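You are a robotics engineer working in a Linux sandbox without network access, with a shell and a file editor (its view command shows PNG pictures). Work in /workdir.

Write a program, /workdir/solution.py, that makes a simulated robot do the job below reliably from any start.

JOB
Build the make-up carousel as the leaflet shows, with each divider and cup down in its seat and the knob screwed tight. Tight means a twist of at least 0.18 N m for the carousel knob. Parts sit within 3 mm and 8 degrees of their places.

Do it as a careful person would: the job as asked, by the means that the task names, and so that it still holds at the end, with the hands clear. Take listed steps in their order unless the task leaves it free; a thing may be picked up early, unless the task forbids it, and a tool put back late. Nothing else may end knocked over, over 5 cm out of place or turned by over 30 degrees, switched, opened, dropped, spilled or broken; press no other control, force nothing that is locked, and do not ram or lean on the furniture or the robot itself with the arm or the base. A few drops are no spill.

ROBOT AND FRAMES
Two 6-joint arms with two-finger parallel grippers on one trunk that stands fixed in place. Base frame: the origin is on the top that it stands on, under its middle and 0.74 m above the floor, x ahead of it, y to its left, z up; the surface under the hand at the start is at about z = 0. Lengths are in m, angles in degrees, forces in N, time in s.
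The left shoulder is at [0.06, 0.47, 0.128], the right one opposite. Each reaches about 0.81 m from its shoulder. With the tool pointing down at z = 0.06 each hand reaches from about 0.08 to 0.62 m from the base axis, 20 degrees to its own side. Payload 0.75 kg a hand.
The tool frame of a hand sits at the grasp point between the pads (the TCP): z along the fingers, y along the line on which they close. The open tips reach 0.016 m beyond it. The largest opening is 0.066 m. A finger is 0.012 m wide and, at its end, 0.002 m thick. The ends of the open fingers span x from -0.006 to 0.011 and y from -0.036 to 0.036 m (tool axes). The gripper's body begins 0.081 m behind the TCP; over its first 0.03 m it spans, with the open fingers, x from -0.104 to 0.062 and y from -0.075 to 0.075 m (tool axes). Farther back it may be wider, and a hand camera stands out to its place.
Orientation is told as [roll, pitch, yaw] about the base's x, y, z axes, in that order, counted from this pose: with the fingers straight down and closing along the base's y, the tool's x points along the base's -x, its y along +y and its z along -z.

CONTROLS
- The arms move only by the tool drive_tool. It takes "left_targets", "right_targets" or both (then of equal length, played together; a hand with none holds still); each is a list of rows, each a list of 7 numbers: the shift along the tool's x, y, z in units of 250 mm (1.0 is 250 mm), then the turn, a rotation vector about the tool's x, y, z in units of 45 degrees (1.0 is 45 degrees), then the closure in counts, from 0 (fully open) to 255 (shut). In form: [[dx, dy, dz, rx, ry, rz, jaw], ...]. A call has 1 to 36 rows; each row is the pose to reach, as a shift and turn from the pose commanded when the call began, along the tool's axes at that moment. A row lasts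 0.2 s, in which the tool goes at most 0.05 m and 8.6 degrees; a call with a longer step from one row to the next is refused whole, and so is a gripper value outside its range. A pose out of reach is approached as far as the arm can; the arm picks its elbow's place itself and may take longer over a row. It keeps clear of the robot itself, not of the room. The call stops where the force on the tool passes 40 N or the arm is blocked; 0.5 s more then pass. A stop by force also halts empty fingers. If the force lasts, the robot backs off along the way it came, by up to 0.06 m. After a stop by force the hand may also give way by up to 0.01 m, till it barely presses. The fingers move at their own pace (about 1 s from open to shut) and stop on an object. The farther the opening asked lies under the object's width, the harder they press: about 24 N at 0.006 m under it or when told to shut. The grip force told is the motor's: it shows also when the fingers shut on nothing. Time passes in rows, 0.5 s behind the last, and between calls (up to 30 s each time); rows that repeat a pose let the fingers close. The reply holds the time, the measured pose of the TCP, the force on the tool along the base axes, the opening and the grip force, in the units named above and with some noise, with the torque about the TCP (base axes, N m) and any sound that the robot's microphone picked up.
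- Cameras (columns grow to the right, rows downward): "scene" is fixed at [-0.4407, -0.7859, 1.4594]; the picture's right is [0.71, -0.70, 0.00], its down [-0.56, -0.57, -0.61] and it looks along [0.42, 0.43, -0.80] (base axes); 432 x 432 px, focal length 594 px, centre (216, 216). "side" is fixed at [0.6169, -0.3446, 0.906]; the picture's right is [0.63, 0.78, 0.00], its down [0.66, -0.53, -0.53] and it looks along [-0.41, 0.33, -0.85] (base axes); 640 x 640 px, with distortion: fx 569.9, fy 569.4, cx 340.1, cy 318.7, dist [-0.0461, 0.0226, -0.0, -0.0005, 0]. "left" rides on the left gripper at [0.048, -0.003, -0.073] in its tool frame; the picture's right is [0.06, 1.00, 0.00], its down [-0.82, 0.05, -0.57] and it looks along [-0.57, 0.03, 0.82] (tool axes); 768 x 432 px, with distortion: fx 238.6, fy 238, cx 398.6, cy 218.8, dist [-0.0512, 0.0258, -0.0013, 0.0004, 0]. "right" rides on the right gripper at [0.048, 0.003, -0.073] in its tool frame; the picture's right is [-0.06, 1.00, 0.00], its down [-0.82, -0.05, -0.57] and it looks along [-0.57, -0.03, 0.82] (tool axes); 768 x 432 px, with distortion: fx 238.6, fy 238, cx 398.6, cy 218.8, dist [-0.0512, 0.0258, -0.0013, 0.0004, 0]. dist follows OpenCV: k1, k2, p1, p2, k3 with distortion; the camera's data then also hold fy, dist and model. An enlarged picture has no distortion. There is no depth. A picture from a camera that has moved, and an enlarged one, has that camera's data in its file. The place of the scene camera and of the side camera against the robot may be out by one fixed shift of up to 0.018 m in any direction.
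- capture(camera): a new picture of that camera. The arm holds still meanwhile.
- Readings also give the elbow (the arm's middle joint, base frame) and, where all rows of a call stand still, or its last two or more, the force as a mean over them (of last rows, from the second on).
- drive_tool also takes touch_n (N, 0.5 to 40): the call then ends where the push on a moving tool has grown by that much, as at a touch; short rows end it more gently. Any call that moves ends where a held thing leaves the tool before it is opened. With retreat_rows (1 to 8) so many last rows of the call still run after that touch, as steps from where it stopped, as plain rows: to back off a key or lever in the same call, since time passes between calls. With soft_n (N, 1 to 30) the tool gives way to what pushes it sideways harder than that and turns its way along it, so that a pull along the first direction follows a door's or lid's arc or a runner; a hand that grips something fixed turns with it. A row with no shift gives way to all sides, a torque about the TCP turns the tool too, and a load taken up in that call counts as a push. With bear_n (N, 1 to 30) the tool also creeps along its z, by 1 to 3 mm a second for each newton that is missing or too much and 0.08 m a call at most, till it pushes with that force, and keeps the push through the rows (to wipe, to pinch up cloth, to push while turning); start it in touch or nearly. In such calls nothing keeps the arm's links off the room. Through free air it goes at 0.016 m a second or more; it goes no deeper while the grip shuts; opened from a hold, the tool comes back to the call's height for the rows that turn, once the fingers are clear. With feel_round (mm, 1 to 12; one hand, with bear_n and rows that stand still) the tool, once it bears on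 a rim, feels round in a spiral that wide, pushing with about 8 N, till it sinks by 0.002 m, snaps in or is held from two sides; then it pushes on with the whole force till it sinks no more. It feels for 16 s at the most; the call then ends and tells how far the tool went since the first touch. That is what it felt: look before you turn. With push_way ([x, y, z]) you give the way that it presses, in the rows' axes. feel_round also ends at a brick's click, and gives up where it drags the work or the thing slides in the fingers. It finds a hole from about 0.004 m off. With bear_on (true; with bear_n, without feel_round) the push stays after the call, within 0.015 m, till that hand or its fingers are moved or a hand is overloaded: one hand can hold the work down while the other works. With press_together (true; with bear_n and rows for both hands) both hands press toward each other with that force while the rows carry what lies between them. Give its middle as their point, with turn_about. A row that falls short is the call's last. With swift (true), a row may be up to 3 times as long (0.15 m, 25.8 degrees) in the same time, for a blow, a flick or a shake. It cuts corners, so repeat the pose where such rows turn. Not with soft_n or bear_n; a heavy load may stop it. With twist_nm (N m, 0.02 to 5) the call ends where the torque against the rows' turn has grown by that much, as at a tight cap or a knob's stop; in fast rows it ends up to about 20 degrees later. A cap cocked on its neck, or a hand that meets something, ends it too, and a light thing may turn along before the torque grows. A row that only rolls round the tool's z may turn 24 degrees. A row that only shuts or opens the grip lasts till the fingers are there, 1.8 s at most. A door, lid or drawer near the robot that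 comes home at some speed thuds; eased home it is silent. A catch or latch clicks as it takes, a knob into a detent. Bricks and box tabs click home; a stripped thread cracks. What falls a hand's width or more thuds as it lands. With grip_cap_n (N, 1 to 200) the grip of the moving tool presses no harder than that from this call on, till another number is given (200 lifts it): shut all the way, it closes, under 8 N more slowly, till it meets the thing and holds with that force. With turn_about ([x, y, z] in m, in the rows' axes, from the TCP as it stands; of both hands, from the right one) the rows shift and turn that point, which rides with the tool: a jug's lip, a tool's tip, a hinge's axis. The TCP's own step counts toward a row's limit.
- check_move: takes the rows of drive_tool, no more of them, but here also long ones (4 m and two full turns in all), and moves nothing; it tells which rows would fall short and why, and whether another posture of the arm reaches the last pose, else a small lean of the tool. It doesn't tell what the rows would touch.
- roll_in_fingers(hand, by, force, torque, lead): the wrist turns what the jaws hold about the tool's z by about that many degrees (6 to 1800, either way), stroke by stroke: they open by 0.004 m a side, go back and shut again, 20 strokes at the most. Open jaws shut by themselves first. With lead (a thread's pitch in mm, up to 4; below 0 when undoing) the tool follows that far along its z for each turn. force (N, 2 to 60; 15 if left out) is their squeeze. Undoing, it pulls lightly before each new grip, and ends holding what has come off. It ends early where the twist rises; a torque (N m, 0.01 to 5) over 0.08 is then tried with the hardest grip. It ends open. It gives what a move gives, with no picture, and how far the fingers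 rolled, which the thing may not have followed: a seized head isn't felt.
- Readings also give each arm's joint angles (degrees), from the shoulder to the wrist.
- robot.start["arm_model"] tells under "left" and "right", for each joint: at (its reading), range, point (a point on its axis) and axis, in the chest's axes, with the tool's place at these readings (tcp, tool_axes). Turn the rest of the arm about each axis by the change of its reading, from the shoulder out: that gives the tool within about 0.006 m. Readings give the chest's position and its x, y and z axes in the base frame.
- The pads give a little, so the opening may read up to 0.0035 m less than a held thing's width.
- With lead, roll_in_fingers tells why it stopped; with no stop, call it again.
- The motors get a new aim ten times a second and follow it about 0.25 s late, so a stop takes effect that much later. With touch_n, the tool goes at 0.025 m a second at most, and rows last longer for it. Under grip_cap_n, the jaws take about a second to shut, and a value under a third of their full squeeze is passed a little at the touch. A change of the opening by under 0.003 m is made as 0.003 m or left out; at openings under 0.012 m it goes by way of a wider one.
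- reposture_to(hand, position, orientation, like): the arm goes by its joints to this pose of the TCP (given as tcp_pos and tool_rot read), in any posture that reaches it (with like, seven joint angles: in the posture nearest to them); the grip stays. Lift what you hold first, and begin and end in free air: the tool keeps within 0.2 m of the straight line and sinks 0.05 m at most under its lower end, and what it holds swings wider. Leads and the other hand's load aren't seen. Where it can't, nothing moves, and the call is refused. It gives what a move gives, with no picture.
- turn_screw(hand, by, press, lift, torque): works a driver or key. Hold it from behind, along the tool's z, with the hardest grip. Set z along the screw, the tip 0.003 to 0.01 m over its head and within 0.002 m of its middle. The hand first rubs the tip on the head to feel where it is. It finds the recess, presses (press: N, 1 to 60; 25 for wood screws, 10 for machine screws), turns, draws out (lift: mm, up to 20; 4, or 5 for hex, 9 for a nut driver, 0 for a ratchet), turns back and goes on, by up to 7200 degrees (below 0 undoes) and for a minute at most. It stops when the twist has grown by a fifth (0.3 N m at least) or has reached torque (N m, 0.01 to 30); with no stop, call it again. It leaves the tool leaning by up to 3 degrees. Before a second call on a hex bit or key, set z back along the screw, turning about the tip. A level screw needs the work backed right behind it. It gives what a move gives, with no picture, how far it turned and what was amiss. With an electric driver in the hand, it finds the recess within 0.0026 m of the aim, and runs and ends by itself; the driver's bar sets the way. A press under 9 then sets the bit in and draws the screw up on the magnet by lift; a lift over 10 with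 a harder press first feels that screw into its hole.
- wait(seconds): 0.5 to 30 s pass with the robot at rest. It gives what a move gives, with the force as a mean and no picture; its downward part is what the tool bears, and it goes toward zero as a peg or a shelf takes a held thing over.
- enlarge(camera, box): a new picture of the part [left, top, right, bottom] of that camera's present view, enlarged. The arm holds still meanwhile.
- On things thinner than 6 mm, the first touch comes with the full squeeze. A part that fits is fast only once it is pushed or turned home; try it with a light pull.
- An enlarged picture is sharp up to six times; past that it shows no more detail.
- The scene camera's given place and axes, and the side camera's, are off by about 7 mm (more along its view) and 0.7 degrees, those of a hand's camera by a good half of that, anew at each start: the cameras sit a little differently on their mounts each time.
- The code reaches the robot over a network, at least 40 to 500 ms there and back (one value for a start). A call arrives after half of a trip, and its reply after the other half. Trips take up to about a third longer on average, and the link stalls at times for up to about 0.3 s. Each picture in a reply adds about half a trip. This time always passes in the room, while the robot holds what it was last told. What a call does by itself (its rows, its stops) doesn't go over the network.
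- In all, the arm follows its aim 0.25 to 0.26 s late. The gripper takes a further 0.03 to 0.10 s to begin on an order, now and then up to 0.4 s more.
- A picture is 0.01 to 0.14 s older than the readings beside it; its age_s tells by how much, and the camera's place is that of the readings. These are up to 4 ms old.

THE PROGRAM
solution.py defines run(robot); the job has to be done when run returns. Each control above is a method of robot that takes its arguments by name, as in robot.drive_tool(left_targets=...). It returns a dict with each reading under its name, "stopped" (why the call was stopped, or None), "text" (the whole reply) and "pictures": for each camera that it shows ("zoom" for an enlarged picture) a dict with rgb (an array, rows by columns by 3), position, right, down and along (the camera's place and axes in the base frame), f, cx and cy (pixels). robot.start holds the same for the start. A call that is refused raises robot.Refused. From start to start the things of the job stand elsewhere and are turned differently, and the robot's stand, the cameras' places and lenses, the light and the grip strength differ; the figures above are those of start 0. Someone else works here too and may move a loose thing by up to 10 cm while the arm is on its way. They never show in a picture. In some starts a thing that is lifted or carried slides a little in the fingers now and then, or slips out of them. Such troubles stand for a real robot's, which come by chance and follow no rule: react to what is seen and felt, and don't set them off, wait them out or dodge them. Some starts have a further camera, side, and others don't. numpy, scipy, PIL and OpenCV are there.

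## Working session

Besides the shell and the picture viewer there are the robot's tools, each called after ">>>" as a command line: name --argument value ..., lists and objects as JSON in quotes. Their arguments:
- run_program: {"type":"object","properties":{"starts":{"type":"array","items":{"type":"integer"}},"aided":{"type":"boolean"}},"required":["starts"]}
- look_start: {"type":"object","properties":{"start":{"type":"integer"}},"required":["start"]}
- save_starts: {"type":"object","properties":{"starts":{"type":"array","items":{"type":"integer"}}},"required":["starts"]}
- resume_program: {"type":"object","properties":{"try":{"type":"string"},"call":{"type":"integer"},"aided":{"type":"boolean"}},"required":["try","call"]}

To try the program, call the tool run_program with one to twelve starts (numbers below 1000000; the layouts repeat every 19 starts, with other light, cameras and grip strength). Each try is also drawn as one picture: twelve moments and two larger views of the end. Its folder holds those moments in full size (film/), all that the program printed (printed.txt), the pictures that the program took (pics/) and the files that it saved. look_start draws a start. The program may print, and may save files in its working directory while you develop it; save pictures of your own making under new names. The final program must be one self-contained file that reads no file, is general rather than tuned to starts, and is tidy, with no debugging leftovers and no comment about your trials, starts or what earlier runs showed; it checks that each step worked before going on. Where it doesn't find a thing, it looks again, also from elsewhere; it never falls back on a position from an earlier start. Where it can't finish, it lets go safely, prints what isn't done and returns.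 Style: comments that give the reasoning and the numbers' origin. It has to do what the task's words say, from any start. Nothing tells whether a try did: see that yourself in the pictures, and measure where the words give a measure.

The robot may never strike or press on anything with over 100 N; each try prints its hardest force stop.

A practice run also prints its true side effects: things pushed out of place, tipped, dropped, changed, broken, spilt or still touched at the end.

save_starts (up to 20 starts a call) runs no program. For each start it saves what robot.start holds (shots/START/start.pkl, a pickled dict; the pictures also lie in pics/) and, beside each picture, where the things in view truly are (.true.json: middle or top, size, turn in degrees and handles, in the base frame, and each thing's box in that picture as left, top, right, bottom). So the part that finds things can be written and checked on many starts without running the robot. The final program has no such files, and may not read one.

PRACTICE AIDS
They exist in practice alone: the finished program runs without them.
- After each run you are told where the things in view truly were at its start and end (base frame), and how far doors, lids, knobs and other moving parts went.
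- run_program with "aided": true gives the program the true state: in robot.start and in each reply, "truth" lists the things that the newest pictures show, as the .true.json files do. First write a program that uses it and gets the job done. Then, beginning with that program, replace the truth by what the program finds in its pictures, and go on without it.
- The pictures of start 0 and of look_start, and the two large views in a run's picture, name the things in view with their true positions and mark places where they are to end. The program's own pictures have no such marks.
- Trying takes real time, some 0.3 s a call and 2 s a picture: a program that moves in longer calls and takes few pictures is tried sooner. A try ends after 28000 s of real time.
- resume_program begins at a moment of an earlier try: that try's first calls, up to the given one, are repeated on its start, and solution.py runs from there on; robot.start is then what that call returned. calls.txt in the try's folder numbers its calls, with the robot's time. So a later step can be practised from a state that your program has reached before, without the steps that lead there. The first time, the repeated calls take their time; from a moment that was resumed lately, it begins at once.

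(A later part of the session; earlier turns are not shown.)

```bash
cd /workdir && cat src/5_view.py
```

```text
# ---------------------------------------------------------------------------
# Following and finding parts in a hand camera's picture
# ---------------------------------------------------------------------------

BOARD = 6.0        # thickness of the boards that most parts stand on
GOOD_FIT = 0.55    # a right fit has 0.7 to 0.95 of its samples on edges, a wrong one under 0.5
SURPRISE = 40      # chi-square (6 degrees of freedom) beyond which a part has moved
MOVED = spread(5, 5, 5, 5)
# Fixed random directions, to try a fit from several sides of an uncertain pose.
SCATTER = np.random.default_rng(0).normal(size=(24, 6))


def colour_mask(rgb, colour):
    """Grey, cream and wood lie on one line of hues; pink and green lie off it, gold beyond."""
    level = np.log(rgb + 6)
    yellow = level[..., 1] - level[..., 2]
    red = level[..., 0] - level[..., 1] - yellow / 2
    if colour == 'pink':
        return (red > 0.13) & (yellow < 0.3)
    if colour == 'green':
        return (red < -0.13) & (level[..., 1] > level[..., 0] + 0.05)
    if colour == 'gold':
        return yellow > 0.56
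    return (abs(red) < 0.13) & (yellow < {'cream': 0.36, 'dark': 0.25}[colour])


def resting(shape, T):
    """T moved so that the part lies on z = 0, with its middle over the origin."""
    x, y, _ = apply(T, shape.middle)
    return shift(-x, -y, -apply(T, shape.cloud)[:, 2].min()) @ T


@functools.cache
def rest_poses(kind):
    """The ways in which a part may lie: upright, leaning on a board's edge, or fallen over."""
    shape = SHAPES[kind]
    period = 360 // shape.symmetry if shape.symmetry else 1
    attitudes = [(0, 0, yaw) for yaw in range(0, period, 15)]
    if shape.radius < 30:
        attitudes += itertools.product(range(0, 360, 60), [15], range(0, period, 23))
    fallen = {'sleeve': (180, 90, 68), 'cup': (360, 90), 'knob': (360, 76), 'dish': (90, 180)}
    span, *tilts = fallen.get(kind, (0,))
    attitudes += itertools.product(range(0, span, 18), tilts, [0])
    poses = [turn('z', way * DEG) @ turn('y', tilt * DEG) @ turn('z', yaw * DEG)
             for way, tilt, yaw in attitudes]
    if kind == 'divider':
        poses += [turn('z', yaw * DEG) @ turn('x', 90 * DEG) for yaw in range(0, 180, 15)]
    return [resting(shape, T) for T in poses]


def in_work_area(points):
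    """The stretch of table before the robot and short of the leaflet, which shows parts too."""
    return (points[..., 0] > 0) & (points[..., 0] < 520) & (abs(points[..., 1]) < 560)


class View(Image):
    """A picture of an arm's camera. It must be used up before that arm moves on."""

    def __init__(self, arm, picture):
        super().__init__(picture)
        self.arm, self.scene, self.camera = arm, arm.scene, arm.camera

    def unobstructed(self, points, own=None):
        """Which points show: in the picture, and behind no hand and no part but `own`."""
        free = self.inside(self.project(points)) & (points[:, 2] > 20)
        to_camera = inv(self.camera.place())
        rays = points / norm(points, axis=1)[:, None]
        for part in self.scene.known(but=[own]):
            T = to_camera @ part.place()
            middle = apply(T, part.shape.middle)
            near = free & (norm(np.cross(rays, middle), axis=1) < part.shape.reach)
            if near.any():
                free[near] = ~part.shape.hides(apply(inv(T), points[near]), inv(T)[:3, 3])
        for arm in self.scene.arms:
            T = inv(to_camera @ arm.tool.place())
            bodies = finger_bodies(arm.gap) if arm is self.arm else hand_bodies(arm.gap)
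            for body, offset in bodies:
                free &= ~body.hides(apply(T, points) - offset, T[:3, 3] - offset, grow=0.7)
        return free

    def visible(self, shape, T, own=None):
        samples = shape.samples(inv(T)[:3, 3])
        return samples[self.unobstructed(apply(T, samples[:, 0]), own)]

    def colour_share(self, shape, T, own=None):
        """How much of the part's visible surface has the part's colour."""
        inner = 0.85 * shape.cloud[::1 + len(shape.cloud) // 120] + 0.15 * shape.middle
        eye = inv(T)[:3, 3]
        inner = inner[shape.hides(eye + 1.5 * (inner - eye), eye, grow=0)]
        points = apply(T, inner)
        points = points[self.unobstructed(points * (1 - 5 / norm(eye)), own)]
        columns, rows = self.project(points).round().astype(int).T
        return colour_mask(self.rgb[rows, columns], shape.colour).sum() / (len(points) + 1)

    def scale(self, shape, T):
        """Pixels per mm at the part."""
        return self.f / max(apply(T, shape.middle)[2], 40)

    def refine(self, shape, T, expected, covariance, reach, own=None):
        """Fits from T, narrowing down from `reach` px. Gives a score (0..1) and the pose."""
        information = inv(covariance)
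        for reaches in [reach * 0.65**k for k in range(8) if reach * 0.65**k > 3.5], [3, 2], None:
            samples = self.visible(shape, T, own)
            if len(samples) < 20:
                return 0, T
            if reaches is not None:
                T = self.fit(samples, T, expected, information, reaches)
        # A few samples match by chance more easily than many.
        return self.support(samples, T) * len(samples) / (len(samples) + 8), T

    def match(self, part, expected, covariance):
        """The best fit of a part near its expected pose."""
        shape = part.shape
        samples = self.visible(shape, expected, part)
        if len(samples) < 20:
            return None, expected
        poses = [expected @ from_vector(v) for v in SCATTER @ np.linalg.cholesky(covariance).T]
        pixels = self.project(np.array([apply(T, samples[:, 0]) for T in poses]))
        doubt = np.sqrt(pixels.var(0).sum(1).mean())
        cell = int(np.clip(doubt / 5, 1, 6))
        slid = sorted((self.slide(samples, T, cell, min(2 * doubt, 14 * cell))
                       for T in [expected] + poses), key=lambda result: -result[0])
        fits = [self.refine(shape, T, expected, covariance, reach, part)
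                for T, reach in [(expected, min(2 + 2 * doubt, 10)), (slid[0][1], 3 + 3 * cell)]
                + [(T, 2 + 2 * cell) for _, T in slid[1:3]]]

        def merit(result):
            miss = to_vector(inv(expected) @ result[1])
            return result[0] - 0.002 * miss @ np.linalg.solve(covariance, miss)
        return max(fits, key=merit)

    def measure(self, part, T):
        """The equations of the fit at T, weakened for errors that all its samples share."""
        samples = self.visible(part.shape, T, part)
        A, b = self.equations(samples[:, 0], self.find_edges(samples, T, 2), T, 1)
        # The shapes are good to 0.15 mm. An error in size reads as one in distance.
        size = np.sqrt(samples[:, 0].var(0).sum())
        depth = inv(T)[:3, 3] * 0.1 / size
        shared = np.diag(np.r_[np.full(3, 0.15), np.full(3, 0.1 / size + 0.03 * DEG)]**2)
        shared[:3, :3] += np.outer(depth, depth)
        weaken = inv(np.eye(6) + A @ shared)
        return T, weaken @ A, weaken @ b

    def track(self, part):
        """Updates a known part. True: seen. False: not where it should be. None: out of sight."""
        expected, covariance = self.scene.expect(self.camera, part)
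        covariance = covariance + np.diag(spread(0.4, 0.4, 0.3, 0.3)**2)
        score, T = self.match(part, expected, covariance)
        if score is None:
            return None
        if score < GOOD_FIT:
            return False
        self.take(part, T)
        return True

    def take(self, part, T):
        measurement = self.measure(part, T)
        if not self.scene.update(self.camera, part, *measurement, limit=SURPRISE):
            part.loosen(MOVED)
            self.scene.update(self.camera, part, *measurement)
        self.measured = part, measurement

    def seeds(self, shape, own, count):
        """Places in the room, at the part's height, that show its colour and edges all round."""
        camera = self.camera.place()
        pixels = np.mgrid[4:self.size[0]:4, 4:self.size[1]:4].reshape(2, -1).T
        rays = np.c_[(pixels - self.centre) / self.f, np.ones(len(pixels))]
        height = min(shape.height / 2, 20) + BOARD / 2
        depth = (camera[2, 3] - height) / np.maximum(-rays @ camera[2, :3], 0.3)
        places = apply(camera, rays * depth[:, None])
        radius = shape.radius * self.f / depth

        def window_mean(layer, size):
            total = cv2.integral(layer.astype(np.float32))
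            (x0, y0), (x1, y1) = (np.clip(pixels + side * size[:, None], 0, self.size).astype(int).T
                                  for side in (-1, 1))
            return (total[y1, x1] - total[y0, x1] - total[y1, x0] + total[y0, x0]) / (2 * size)**2

        edges = [window_mean(layer, 1.4 * radius) * radius for layer in self.directions]
        cornered = np.minimum(edges[:4], edges[4:]).max(0)
        coloured = window_mean(colour_mask(self.rgb, shape.colour), 0.7 * radius)
        if shape.colour == 'cream':  # it has more blue than the table and far more than wood
            blue = self.rgb[..., 2]
            coloured *= np.clip(window_mean(blue, 0.7 * radius)
                                / (window_mean(blue, 2 * radius) + 5), 0.5, 1.5)**2
        promise = coloured * np.minimum(cornered, 1.2) * (coloured > 0.25) * in_work_area(places)
        hopeful = np.flatnonzero(promise > 0.1)
        hopeful = hopeful[self.unobstructed((rays * depth[:, None])[hopeful], own)]
        found = []
        while len(hopeful) and len(found) < count:
            found.append(places[hopeful[promise[hopeful].argmax()]])
            hopeful = hopeful[norm(places[hopeful] - found[-1], axis=1) > shape.radius]
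        return found

    def search(self, part, places, sigma):
        """The best fits of a part lying in any way near these places, best first."""
        shape, to_camera = part.shape, inv(self.camera.place())
        guesses = []
        for place in places:
            here = []
            for rest in rest_poses(part.kind):
                T = to_camera @ shift(place[0], place[1], BOARD / 2) @ rest
                samples = shape.samples(inv(T)[:3, 3])
                radius = shape.radius * self.scale(shape, T)
                cell = int(np.clip(round(radius / 14), 1, 10))
                here.append((*self.slide(samples, T, cell, 0.8 * radius), cell))
            guesses += sorted(here, key=lambda guess: -guess[0])[:3]
        guesses = [(match * min(1, self.colour_share(shape, T, part) / 0.6), T, cell)
                   for match, T, cell in guesses]
        fits = []
        for _, T, cell in sorted(guesses, key=lambda guess: -guess[0])[:9]:
            score, T = self.refine(shape, T, T, np.diag(sigma**2), 3 + 2.5 * cell, part)
            fits.append((score * min(1, self.colour_share(shape, T, part) / 0.6), T))
        return sorted(fits, key=lambda fit: -fit[0])
```

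```bash
cd /workdir && cat src/6_arm.py src/7_job.py dev/tail.py
```

```text
# ---------------------------------------------------------------------------
# Moving an arm
# ---------------------------------------------------------------------------

# Within the joints' ranges, and away from a straight elbow or wrist, where control is poor.
JOINT_LOW = np.array([-170, -85, 20, -130, 14, -165]) * DEG
JOINT_HIGH = np.array([170, 78, 156, 130, 122, 165]) * DEG
ROW_SHIFT, ROW_TURN = 22.0, 4.5 * DEG  # under half a row's limit, leaving room for the lead
POLE = np.array([(45 * np.cos(a), 45 * np.sin(a), z)
                 for a in np.arange(-4, 5) * 22 * DEG for z in range(0, 420, 15)])


class Trouble(Exception):
    """A step went wrong in a way that calls for a fresh look and another go."""


def read_pose(reply, side):
    rotation = Rotation.from_euler('xyz', reply[side + '_tool_rot'], degrees=True).as_matrix()
    return pose(1000 * np.array(reply[side + '_tcp_pos']), rotation) @ FINGERS_DOWN


def distance_between(A, B):
    """The shift and the turn from one pose to another, as two magnitudes."""
    v = to_vector(inv(A) @ B)
    return norm(v[:3]), norm(v[3:])


def margin(q):
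    """How far the joints are from the nearest of their limits."""
    return min((q - JOINT_LOW).min(), (JOINT_HIGH - q).min())


class Arm:
    """One arm. Its joint angles q are those that the motors read; tool poses are the true ones."""

    def __init__(self, scene, robot, side):
        self.scene, self.robot, self.side = scene, robot, side
        self.shoulder = pose(SHOULDER[side])
        self.command = read_pose(robot.start, side)
        self.mount = inv(self.command) @ camera_pose(robot.start['pictures'][side])
        self.lens = robot.start['pictures'][side]
        # The errors to learn: the base's seat, the joints' zeros and the camera's mount, sized by
        # the robot's description, and a small rest that changes with the posture.
        self.base = Frame(scene, None, self.shoulder, spread(4, 1.5, 0.4, 0.1))
        self.joints = Joints(scene, self.base, np.array([1.3, 0.6, 0.6, 3.5, 1.2, 4]) * DEG)
        self.tool = Frame(scene, self.joints, IDENTITY, spread(0.25, 0.25, 0.08, 0.08))
        self.camera = Frame(scene, self.tool, self.mount, spread(3.5, 3.5, 0.45, 0.45))
        # Friction: how far a joint's aim has to lead it when it goes up (first row) and down.
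        self.lead = np.array([[0.15, 0.5, 0.3, 0.3, 0.15, 0.15],
                              [-0.15, -0.8, -0.7, -0.1, -0.3, -0.15]]) * DEG
        self.last_lead = np.zeros(6)
        self.jaw, self.held = 0, None
        self.read(robot.start)
        self.last_seen = self.q
        scene.arms.append(self)

    @property
    def q(self):
        return self.joints.q

    def read(self, reply):
        self.joints.set(inverse(inv(self.shoulder) @ read_pose(reply, self.side)))
        self.gap = 1000 * reply[self.side + '_finger_gap']

    def pose_at(self, q):
        return self.base.T @ forward(q + self.joints.offsets) @ self.tool.T

    def solve(self, T):
        return inverse(inv(self.base.T) @ T @ inv(self.tool.T)) - self.joints.offsets

    def heading(self, point):
        """The direction from the shoulder to a point."""
        return bearing(point - self.shoulder[:3, 3])

    def drive(self, aims, **options):
        """Sends tool poses, as the motors count them, as rows. True if they all ran."""
        for first in range(0, len(aims), 36):
            chunk = aims[first:first + 36]
            rows = [(to_vector(inv(self.command) @ T) / np.repeat([250, 45 * DEG], 3)).tolist()
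                    + [self.jaw] for T in chunk]
            self.reply = self.robot.drive_tool(**{self.side + '_targets': rows}, **options)
            self.command = chunk[-1]
            for arm in self.scene.arms:
                arm.read(self.reply)
            if self.reply['stopped'] or any('out of reach' in key for key in self.reply):
                self.command, self.last_lead = read_pose(self.reply, self.side), np.zeros(6)
                return False
        return True

    def follow(self, path, learn=True, **options):
        """Goes through joint positions, leading each joint by its friction."""
        aims, previous, start = [], self.q, self.q
        for q in path:
            far, wide = distance_between(forward(previous), forward(q))
            count = int(max(far / ROW_SHIFT, wide / ROW_TURN, abs(q - previous).max() / ROW_TURN))
            # A joint that hardly has to move keeps its lead: reversing it would only shake the arm.
            share = np.clip(abs(q - previous) / (0.08 * DEG), 0, 1)**2
            lead = np.where(q > previous, *self.lead)
            self.last_lead = self.last_lead + share * (lead - self.last_lead)
            aims += [self.shoulder @ forward(between + self.last_lead)
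                     for between in np.linspace(previous, q, count + 2)[1:]]
            way, previous = np.sign(q - previous) * (share == 1), q
        # After a long way the arm needs two more rows to come to rest.
        if not self.drive(aims + aims[-1:] * 2 * (len(aims) > 1), **options):
            raise Trouble(f'the {self.side} arm stopped: {self.reply["stopped"]}')
        if learn:
            late = np.clip(path[-1] - self.q, -0.5 * DEG, 0.5 * DEG)
            self.lead += 0.35 * late * [way > 0, way < 0]
            self.lead[0] = np.maximum(self.lead[0], self.lead[1])

    def line(self, T, start=None):
        """Joint positions on the straight way to the tool pose T."""
        start = self.tool.place() if start is None else start
        step = to_vector(inv(start) @ T)
        count = 1 + int(max(norm(step[:3]) / 15, norm(step[3:]) / (3 * DEG)))
        return [self.solve(start @ from_vector(step * k / count)) for k in range(1, count + 1)]

    def go(self, T, within=None):
        """Moves straight to T and, if a tolerance is given, corrects what the readings show."""
        for _ in range(6):
            self.follow(self.line(T))
            if within is None or distance_between(self.tool.place(), T)[0] < within:
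                break

    def open_to(self, gap):
        """The fingers' counts run from 0 at the full opening to 255 when shut."""
        self.jaw = float(np.clip(255 * (1 - gap / OPEN), 0, 255))
        self.drive([self.command] * 2)

    def obstacles(self, but=()):
        """Points on all that this hand must stay clear of."""
        points = [apply(part.place(), part.shape.cloud)
                  for part in self.scene.known(but=[self.held, *but])]
        for other in self.scene.arms:
            if other is not self:
                points += [apply(other.tool.place(), body.corners + offset)
                           for body, offset in hand_bodies(other.gap)]
        return np.concatenate(points + [POLE])

    def clearance(self, T, points, gap, load=None, floor=BOARD + 10):
        """The least distance of the hand at T, and of its load, from points and surroundings.

        The pegs and rails on the boards stand 10 mm high, hence the floor. The leaflet rises from
        x = 500 and leans away from the robot.
        """
        points = apply(inv(T), points)
        points = points[norm(points - [0, 0, -50], axis=1) < (240 if load else 160)]
        least = 40.0
        for body, offset in hand_bodies(gap):
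            x, _, z = apply(T, body.corners + offset).T
            least = min(least, z.min() - floor, (510 + 0.4 * z - x).min(),
                        body.distance(points - offset).min(initial=least))
        if load:
            hull = load.shape.hull
            least = min(least, apply(T @ load.T, hull.corners)[:, 2].min() - floor,
                        hull.distance(apply(inv(load.T), points)).min(initial=least))
        return least

    def raised(self, q, height):
        """The posture q with the tool lifted to `height`, drawn in as far as the reach asks."""
        T = self.pose_at(q)
        T[2, 3] = max(T[2, 3], height)
        inward = self.shoulder[:2, 3] - T[:2, 3]
        while self.solve(T)[2] < min(q[2], 28 * DEG) - 1e-3:
            T[:2, 3] += 3 * inward / norm(inward)
        return self.solve(T)

    def travel(self, T):
        """Goes to T: up, across and down, no higher than it takes to pass 15 mm clear of all."""
        points, goal = self.obstacles(), self.solve(T)

        def room(q):
            return self.clearance(self.pose_at(q), points, self.gap, self.held)

        wanted = min(15, room(self.q) - 2, room(goal) - 2)
        lowest, best = min(self.tool.place()[2, 3], T[2, 3]), (-np.inf, None)
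        for height in lowest + np.arange(0, 260, 20):
            above_start, above_goal = self.raised(self.q, height), self.raised(goal, height)
            count = 2 + int(abs(above_goal - above_start).max() / (2.2 * DEG))
            across = list(np.linspace(above_start, above_goal, count))
            path = (self.line(self.pose_at(above_start)) + across[1:]
                    + self.line(T, self.pose_at(above_goal)))
            # Only near its ends may the way be as narrow as it is there.
            spare = np.inf
            for k, q in enumerate(path):
                spare = min(spare, room(q) - min(15, wanted + 4 * min(k, len(path) - 1 - k)))
                if spare < best[0]:
                    break
            best = max(best, (spare, path), key=lambda option: option[0])
            if spare >= 0:
                break
        self.follow(best[1])

    def look(self, points=None):
        """A picture, enlarged to what it takes to show these points, or all above the fingers."""
        box = np.array([[96.0, 0], [700, 340]])
        if points is not None:
            seen = apply(inv(self.camera.place()), points)
            flat = seen[:, :2] / np.maximum(seen[:, 2:], 10)
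            flat = flat * (1 + self.lens['dist'][0] * np.minimum((flat**2).sum(1), 1))[:, None]
            pixels = np.clip(flat * self.lens['f'] + [self.lens['cx'], self.lens['cy']],
                             0, [768, 432])
            # The picture comes back as 16 : 9, and sharp up to six times.
            rows = np.clip(max(np.ptp(pixels, axis=0) * [9 / 16, 1]) + 12, 80, 432)
            half = np.array([8 / 9, 0.5]) * rows
            middle = np.clip((pixels.min(0) + pixels.max(0)) / 2, half, [768, 432] - half)
            box = np.array([middle - half, middle + half])
        reply = self.robot.enlarge(camera=self.side, box=box.round().astype(int).ravel().tolist())
        picture = reply['pictures']['zoom']
        self.arrive(inverse(inv(self.shoulder) @ camera_pose(picture) @ inv(self.mount)))
        return View(self, picture)

    def arrive(self, q):
        """Sets the posture of a picture. The unmodelled rest fades over some 25 degrees of it."""
        kept = np.exp(-norm(q - self.last_seen) / (25 * DEG))
        self.joints.set(q)
        self.last_seen = q
        self.tool.T = from_vector(kept * to_vector(self.tool.T))
        self.scene.covariance[self.tool.slots] *= kept
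        self.scene.covariance[:, self.tool.slots] *= kept
        self.tool.loosen(self.tool.sigma * np.sqrt(1 - kept**2))

    def attitude(self, point, swing, tilt):
        """A tool orientation, swung from the direction to the point and tilted outward."""
        return turn('z', self.heading(point) + swing) @ turn('y', -tilt) @ FINGERS_DOWN

    def viewpoint(self, point, distance, swing=0.0, tilt=15 * DEG, floor=BOARD + 10):
        """A free pose near the given one from which the point shows well clear of the fingers."""
        points = self.obstacles()
        # The part of the picture above the fingertips lies about 12 degrees off the tool's z.
        sight = np.array([-np.sin(12 * DEG), 0, np.cos(12 * DEG)])
        changes = itertools.product((0, 30, 60, 110), (0, 20, -20, 45, -45), (0, 10, -10, 20, 35))
        for farther, aside, flatter in sorted(changes, key=lambda c: c[0] + abs(c[1]) + abs(c[2])):
            T = self.attitude(point, swing + aside * DEG, tilt + flatter * DEG)
            T[:3, 3] = point - T[:3, :3] @ (sight * (distance + farther) + self.mount[:3, 3])
            if (margin(self.solve(T)) > 0
                    and self.clearance(T, points, self.gap, self.held, floor) > 18):
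                return T
        return None


# ---------------------------------------------------------------------------
# Getting to know the arms and the table
# ---------------------------------------------------------------------------

KIT = {'foot': 1, 'turntable': 1, 'cup tray': 1, 'cup': 4, 'dish': 1, 'knob': 1, 'divider': 4,
       'ring': 1, 'sleeve': 2}
POST_TOP = 170.0  # nothing on the table is higher, so above it a hand may move unseeing
UNSURE = spread(8, 5, 10, 10)


class Bench:
    """Both arms and all parts: finds the parts, and keeps track of them."""

    def __init__(self, robot):
        self.robot, self.scene = robot, Scene()
        self.left, self.right = (Arm(self.scene, robot, side) for side in ('left', 'right'))
        self.kit = {kind: [Part(self.scene, kind) for _ in range(count)]
                    for kind, count in KIT.items()}
        self.foot, self.turntable, self.tray = (self.kit[kind][0]
                                                for kind in ('foot', 'turntable', 'cup tray'))

    def park(self, arm):
        home = shift(300, 0.72 * arm.shoulder[1, 3], 260)
        arm.travel(home @ arm.attitude(home[:3, 3], 0, 10 * DEG))

    def outline(self, camera, parts):
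        """Points that bound these parts, with room for how unsure they are from this camera."""
        points = []
        for part in parts:
            doubt = 2.5 * np.sqrt(np.diag(self.scene.expect(camera, part)[1])[:3].max()) + 3
            corners = part.shape.hull.corners
            outward = corners - part.shape.middle
            points.append(apply(part.place(),
                                corners + doubt * outward / norm(outward, axis=1)[:, None]))
        return np.concatenate(points)

    def discover(self, view, part):
        """Looks for a lost part all over the picture."""
        shape = part.shape
        places = view.seeds(shape, part, 3 if shape.radius > 50 else 12)
        for score, T in view.search(part, places, spread(15, 15, 8, 10)):
            if score > GOOD_FIT + 0.05:
                part.reset(None, view.camera.place() @ T, UNSURE)
                view.take(part, T)
                return True
        return False

    def calibrate(self, arm, part, height):
        """Learns the arm's errors from several sides of a big part that lies level at `height`."""
        side = np.sign(arm.shoulder[1, 3])
        for x, y in (370, 260), (330, 130), (330, 380), (220, 260), (430, 200):
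            arm.travel(arm.viewpoint(np.array([x, side * y, 0]), 400, floor=POST_TOP))
            view = arm.look()
            if self.discover(view, part):
                break
        else:
            raise Trouble(f'the {part.kind} is not to be found')
        log = [(arm.q, view.measured[1])]
        for swing, tilt, distance in ((0, 5, 300), (45, 20, 300), (-45, 10, 300), (-30, 35, 300),
                                      (75, 5, 300), (10, 40, 300), (-75, 20, 300)):
            self.replay(arm, part, height, log)
            T = arm.viewpoint(apply(part.place(), [0, 0, 25]), distance, side * swing * DEG,
                              tilt * DEG, floor=POST_TOP - 15)
            if T is not None:
                arm.travel(T)
                view = arm.look(self.outline(arm.camera, [part]))
                if view.track(part):
                    log.append((arm.q, view.measured[1]))
        self.replay(arm, part, height, log)

    def replay(self, arm, part, height, log):
        """Errors of several degrees are not small: the filter starts over from its best guess."""
        now = arm.q
        for _ in range(2):
            for frame in arm.base, arm.joints, arm.tool, arm.camera:
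                frame.reset(frame.parent, frame.T, frame.sigma)
            level = shift(*part.T[:2, 3], height) @ turn('z', bearing(part.T[:, 0]))
            part.reset(None, level, spread(50, 0.2, 0.05, 20))
            for q, measurement in log:
                arm.arrive(q)
                self.scene.update(arm.camera, part, *measurement)
        arm.arrive(now)

    def survey(self, arm, spots):
        side = np.sign(arm.shoulder[1, 3])
        for x, y in spots:
            spot = np.array([x, side * y, 0])
            T = arm.viewpoint(spot, 300, tilt=5 * DEG, floor=POST_TOP - 15)
            if T is None:
                continue
            arm.travel(T)
            view = arm.look(spot + 130 * np.array([[1, 0, 0], [-1, 0, 0], [0, 1, 0], [0, -1, 0]]))
            for part in self.scene.known():
                view.track(part)
            for kind, parts in self.kit.items():
                for part in parts:
                    if part.T is None and not self.discover(view, part):
                        break


def run(robot):
    bench = Bench(robot)
    bench.park(bench.right)
    bench.calibrate(bench.left, bench.turntable, BOARD)
    bench.survey(bench.left, [(230, 340), (250, 170), (320, 30), (440, 100)])
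    bench.park(bench.left)
    bench.calibrate(bench.right, bench.tray, BOARD)
    bench.survey(bench.right, [(200, 330), (170, 130), (300, 170), (310, -20), (430, 100)])

# ======================= development only =======================
import pickle as _pk, os as _os, time as _time, sys as _sys
np.set_printoptions(precision=2, suppress=True, linewidth=200)
_S = dict(n=0, view=None, notes=[], t0=_time.process_time())
def _log(*a):
    with open('dev.log', 'a') as f: print(*a, file=f)
def _flush():
    v = _S['view']
    if v is None: return
    im = v.raw[:, :, ::-1].copy()
    for shape, T, col, txt, S in _S['notes']:
        if len(S):
            U = v.project(apply(T, S[:, 0]))
            for u in U: cv2.circle(im, tuple(np.round(np.clip(u, -999, 1999) * 16).astype(int)), 12, col, -1, cv2.LINE_AA, 4)
            cv2.putText(im, txt, tuple(np.clip(U.min(0), 12, 700).astype(int).tolist()), 0, 0.45, col, 1, cv2.LINE_AA)
    cv2.putText(im, f"{_S['n']} {v.arm.side}", (3, 425), 0, 0.6, (255, 255, 255), 2)
    _os.makedirs('v', exist_ok=True); cv2.imwrite(f"v/{_S['n']:03d}.jpg", im, [1, 88]); _S['view'] = None
def _wrap(cls, name):
    def deco(f):
        orig = getattr(cls, name); setattr(cls, name, lambda *a, **k: f(orig, *a, **k))
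    return deco
@_wrap(View, '__init__')
def _(o, self, arm, picture):
    _flush(); o(self, arm, picture); self.raw = picture['rgb']; _S.update(n=_S['n'] + 1, view=self, notes=[]); _S['scene'] = arm.scene
    _log(f"-- view {_S['n']} {arm.side} f={self.f:.0f} call {_S.get('calls')} cpu {_time.process_time() - _S['t0']:.0f}")
@_wrap(View, 'match')
def _(o, self, part, expected, cov):
    score, T = o(self, part, expected, cov)
    if score is not None:
        S = self.visible(part.shape, T, part)
        _S['notes'].append((part.shape, T, (0, 255, 0) if score >= GOOD_FIT else (0, 0, 255), f'{part.kind} {score:.2f}', S))
        _log(f'   match {part.kind} {score:.2f} n={len(S)} d', to_vector(inv(expected) @ T) / spread(1, 1, 1, 1), 'sd', np.sqrt(np.diag(cov)) / spread(1, 1, 1, 1))
    return score, T
@_wrap(View, 'search')
def _(o, self, part, places, *a, **k):
    r = o(self, part, places, *a, **k)
    if r:
        _S['notes'].append((part.shape, r[0][1], (255, 255, 0) if r[0][0] >= GOOD_FIT else (255, 0, 255), f'{part.kind}? {r[0][0]:.2f}', self.visible(part.shape, r[0][1], part)))
        W = self.camera.place() @ r[0][1]
        _log(f'   search {part.kind} seeds {len(places)}', np.array([x[0] for x in r[:5]]), apply(W, part.shape.middle), f'lean {lean(W) / DEG:.0f}')
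    return r
@_wrap(Scene, 'update')
def _(o, self, camera, part, *a, **k):
    r = o(self, camera, part, *a, **k)
    if not r: _log('   SURPRISE', part.kind)
    return r
class _Rec:
    def __init__(s, robot): s.r = robot; s.start = robot.start; s.Refused = robot.Refused; s.f = open('rec.pkl', 'wb'); _pk.dump(robot.start, s.f); _S['calls'] = 0
    def __getattr__(s, name):
        def call(**k):
            r = getattr(s.r, name)(**k); _S['calls'] += 1; _S['last'] = r
            _pk.dump((name, k, r), s.f); s.f.flush()
            if r.get('stopped'): _log('   STOPPED', _S['calls'], r['stopped'])
            odd = [x for x in r if x not in s.start and x not in ('stopped', 'text', 'pictures', 'truth') and 'mean' not in x and 'joints allow' not in x]
            if odd: _log('   NOTE', _S['calls'], {x: r[x] for x in odd})
            return r
        return call
def _state():
    sc = _S.get('scene')
    if not sc: return
    for a in sc.arms: _log(a.side, 'off', a.joints.offsets / DEG, 'mount', to_vector(inv(a.mount) @ a.camera.T) / spread(1, 1, 1, 1), 'sd', np.sqrt(np.diag(sc.covariance)[a.camera.slots])[:3], 'base', to_vector(inv(a.shoulder) @ a.base.T) / spread(1, 1, 1, 1), 'lead', (a.lead / DEG).ravel())
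    for p in sc.parts: _log('PART', p.kind, *(() if p.T is None else (p.middle(), f'lean {lean(p.place()) / DEG:.1f} yaw {bearing(p.place()[:, 0]) / DEG:.0f}')))
_run = run
def run(robot):
    import traceback
    open('dev.log', 'w').close()
    try: _run(robot if getattr(robot, 'offline', 0) else _Rec(robot))
    except Exception: _log(traceback.format_exc()); print(traceback.format_exc()[-600:])
    finally: _flush(); _state(); _log(f"cpu {_time.process_time() - _S['t0']:.0f}")
```

```bash
cd /workdir && cat dev/sheet.py && python3 -c "
import sys; sys.path.insert(0,'dev')
from sheet import sheet
import cv2
ims=[cv2.imread(f'runs/010_start0/v/{n:03d}.jpg') for n in (9,10,11,12,21,22,23,24)]
import numpy as np
cv2.imwrite('pics/o.png',np.vstack([np.hstack([cv2.resize(i,(768,432)) for i in ims[k:k+2]]) for k in range(0,8,2)]))
"
```

```text
import sys,pickle,cv2,numpy as np
def sheet(ims,cols,w=640,name='/workdir/pics/o.png'):
    h=w*9//16
    ims=[cv2.resize(i,(w,h),interpolation=cv2.INTER_AREA) for i in ims]
    while len(ims)%cols: ims.append(ims[0]*0)
    cv2.imwrite(name,np.vstack([np.hstack(ims[i:i+cols]) for i in range(0,len(ims),cols)]))
if __name__=='__main__':
    s=sys.argv[1]; t,P=pickle.load(open(f'/workdir/runs/007_start{s}/pics.pkl','rb'))
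    sheet([P[int(i)][2]['rgb'][:,:,::-1] for i in sys.argv[3:]],3,640,f'/workdir/pics/{sys.argv[2]}.png')
```

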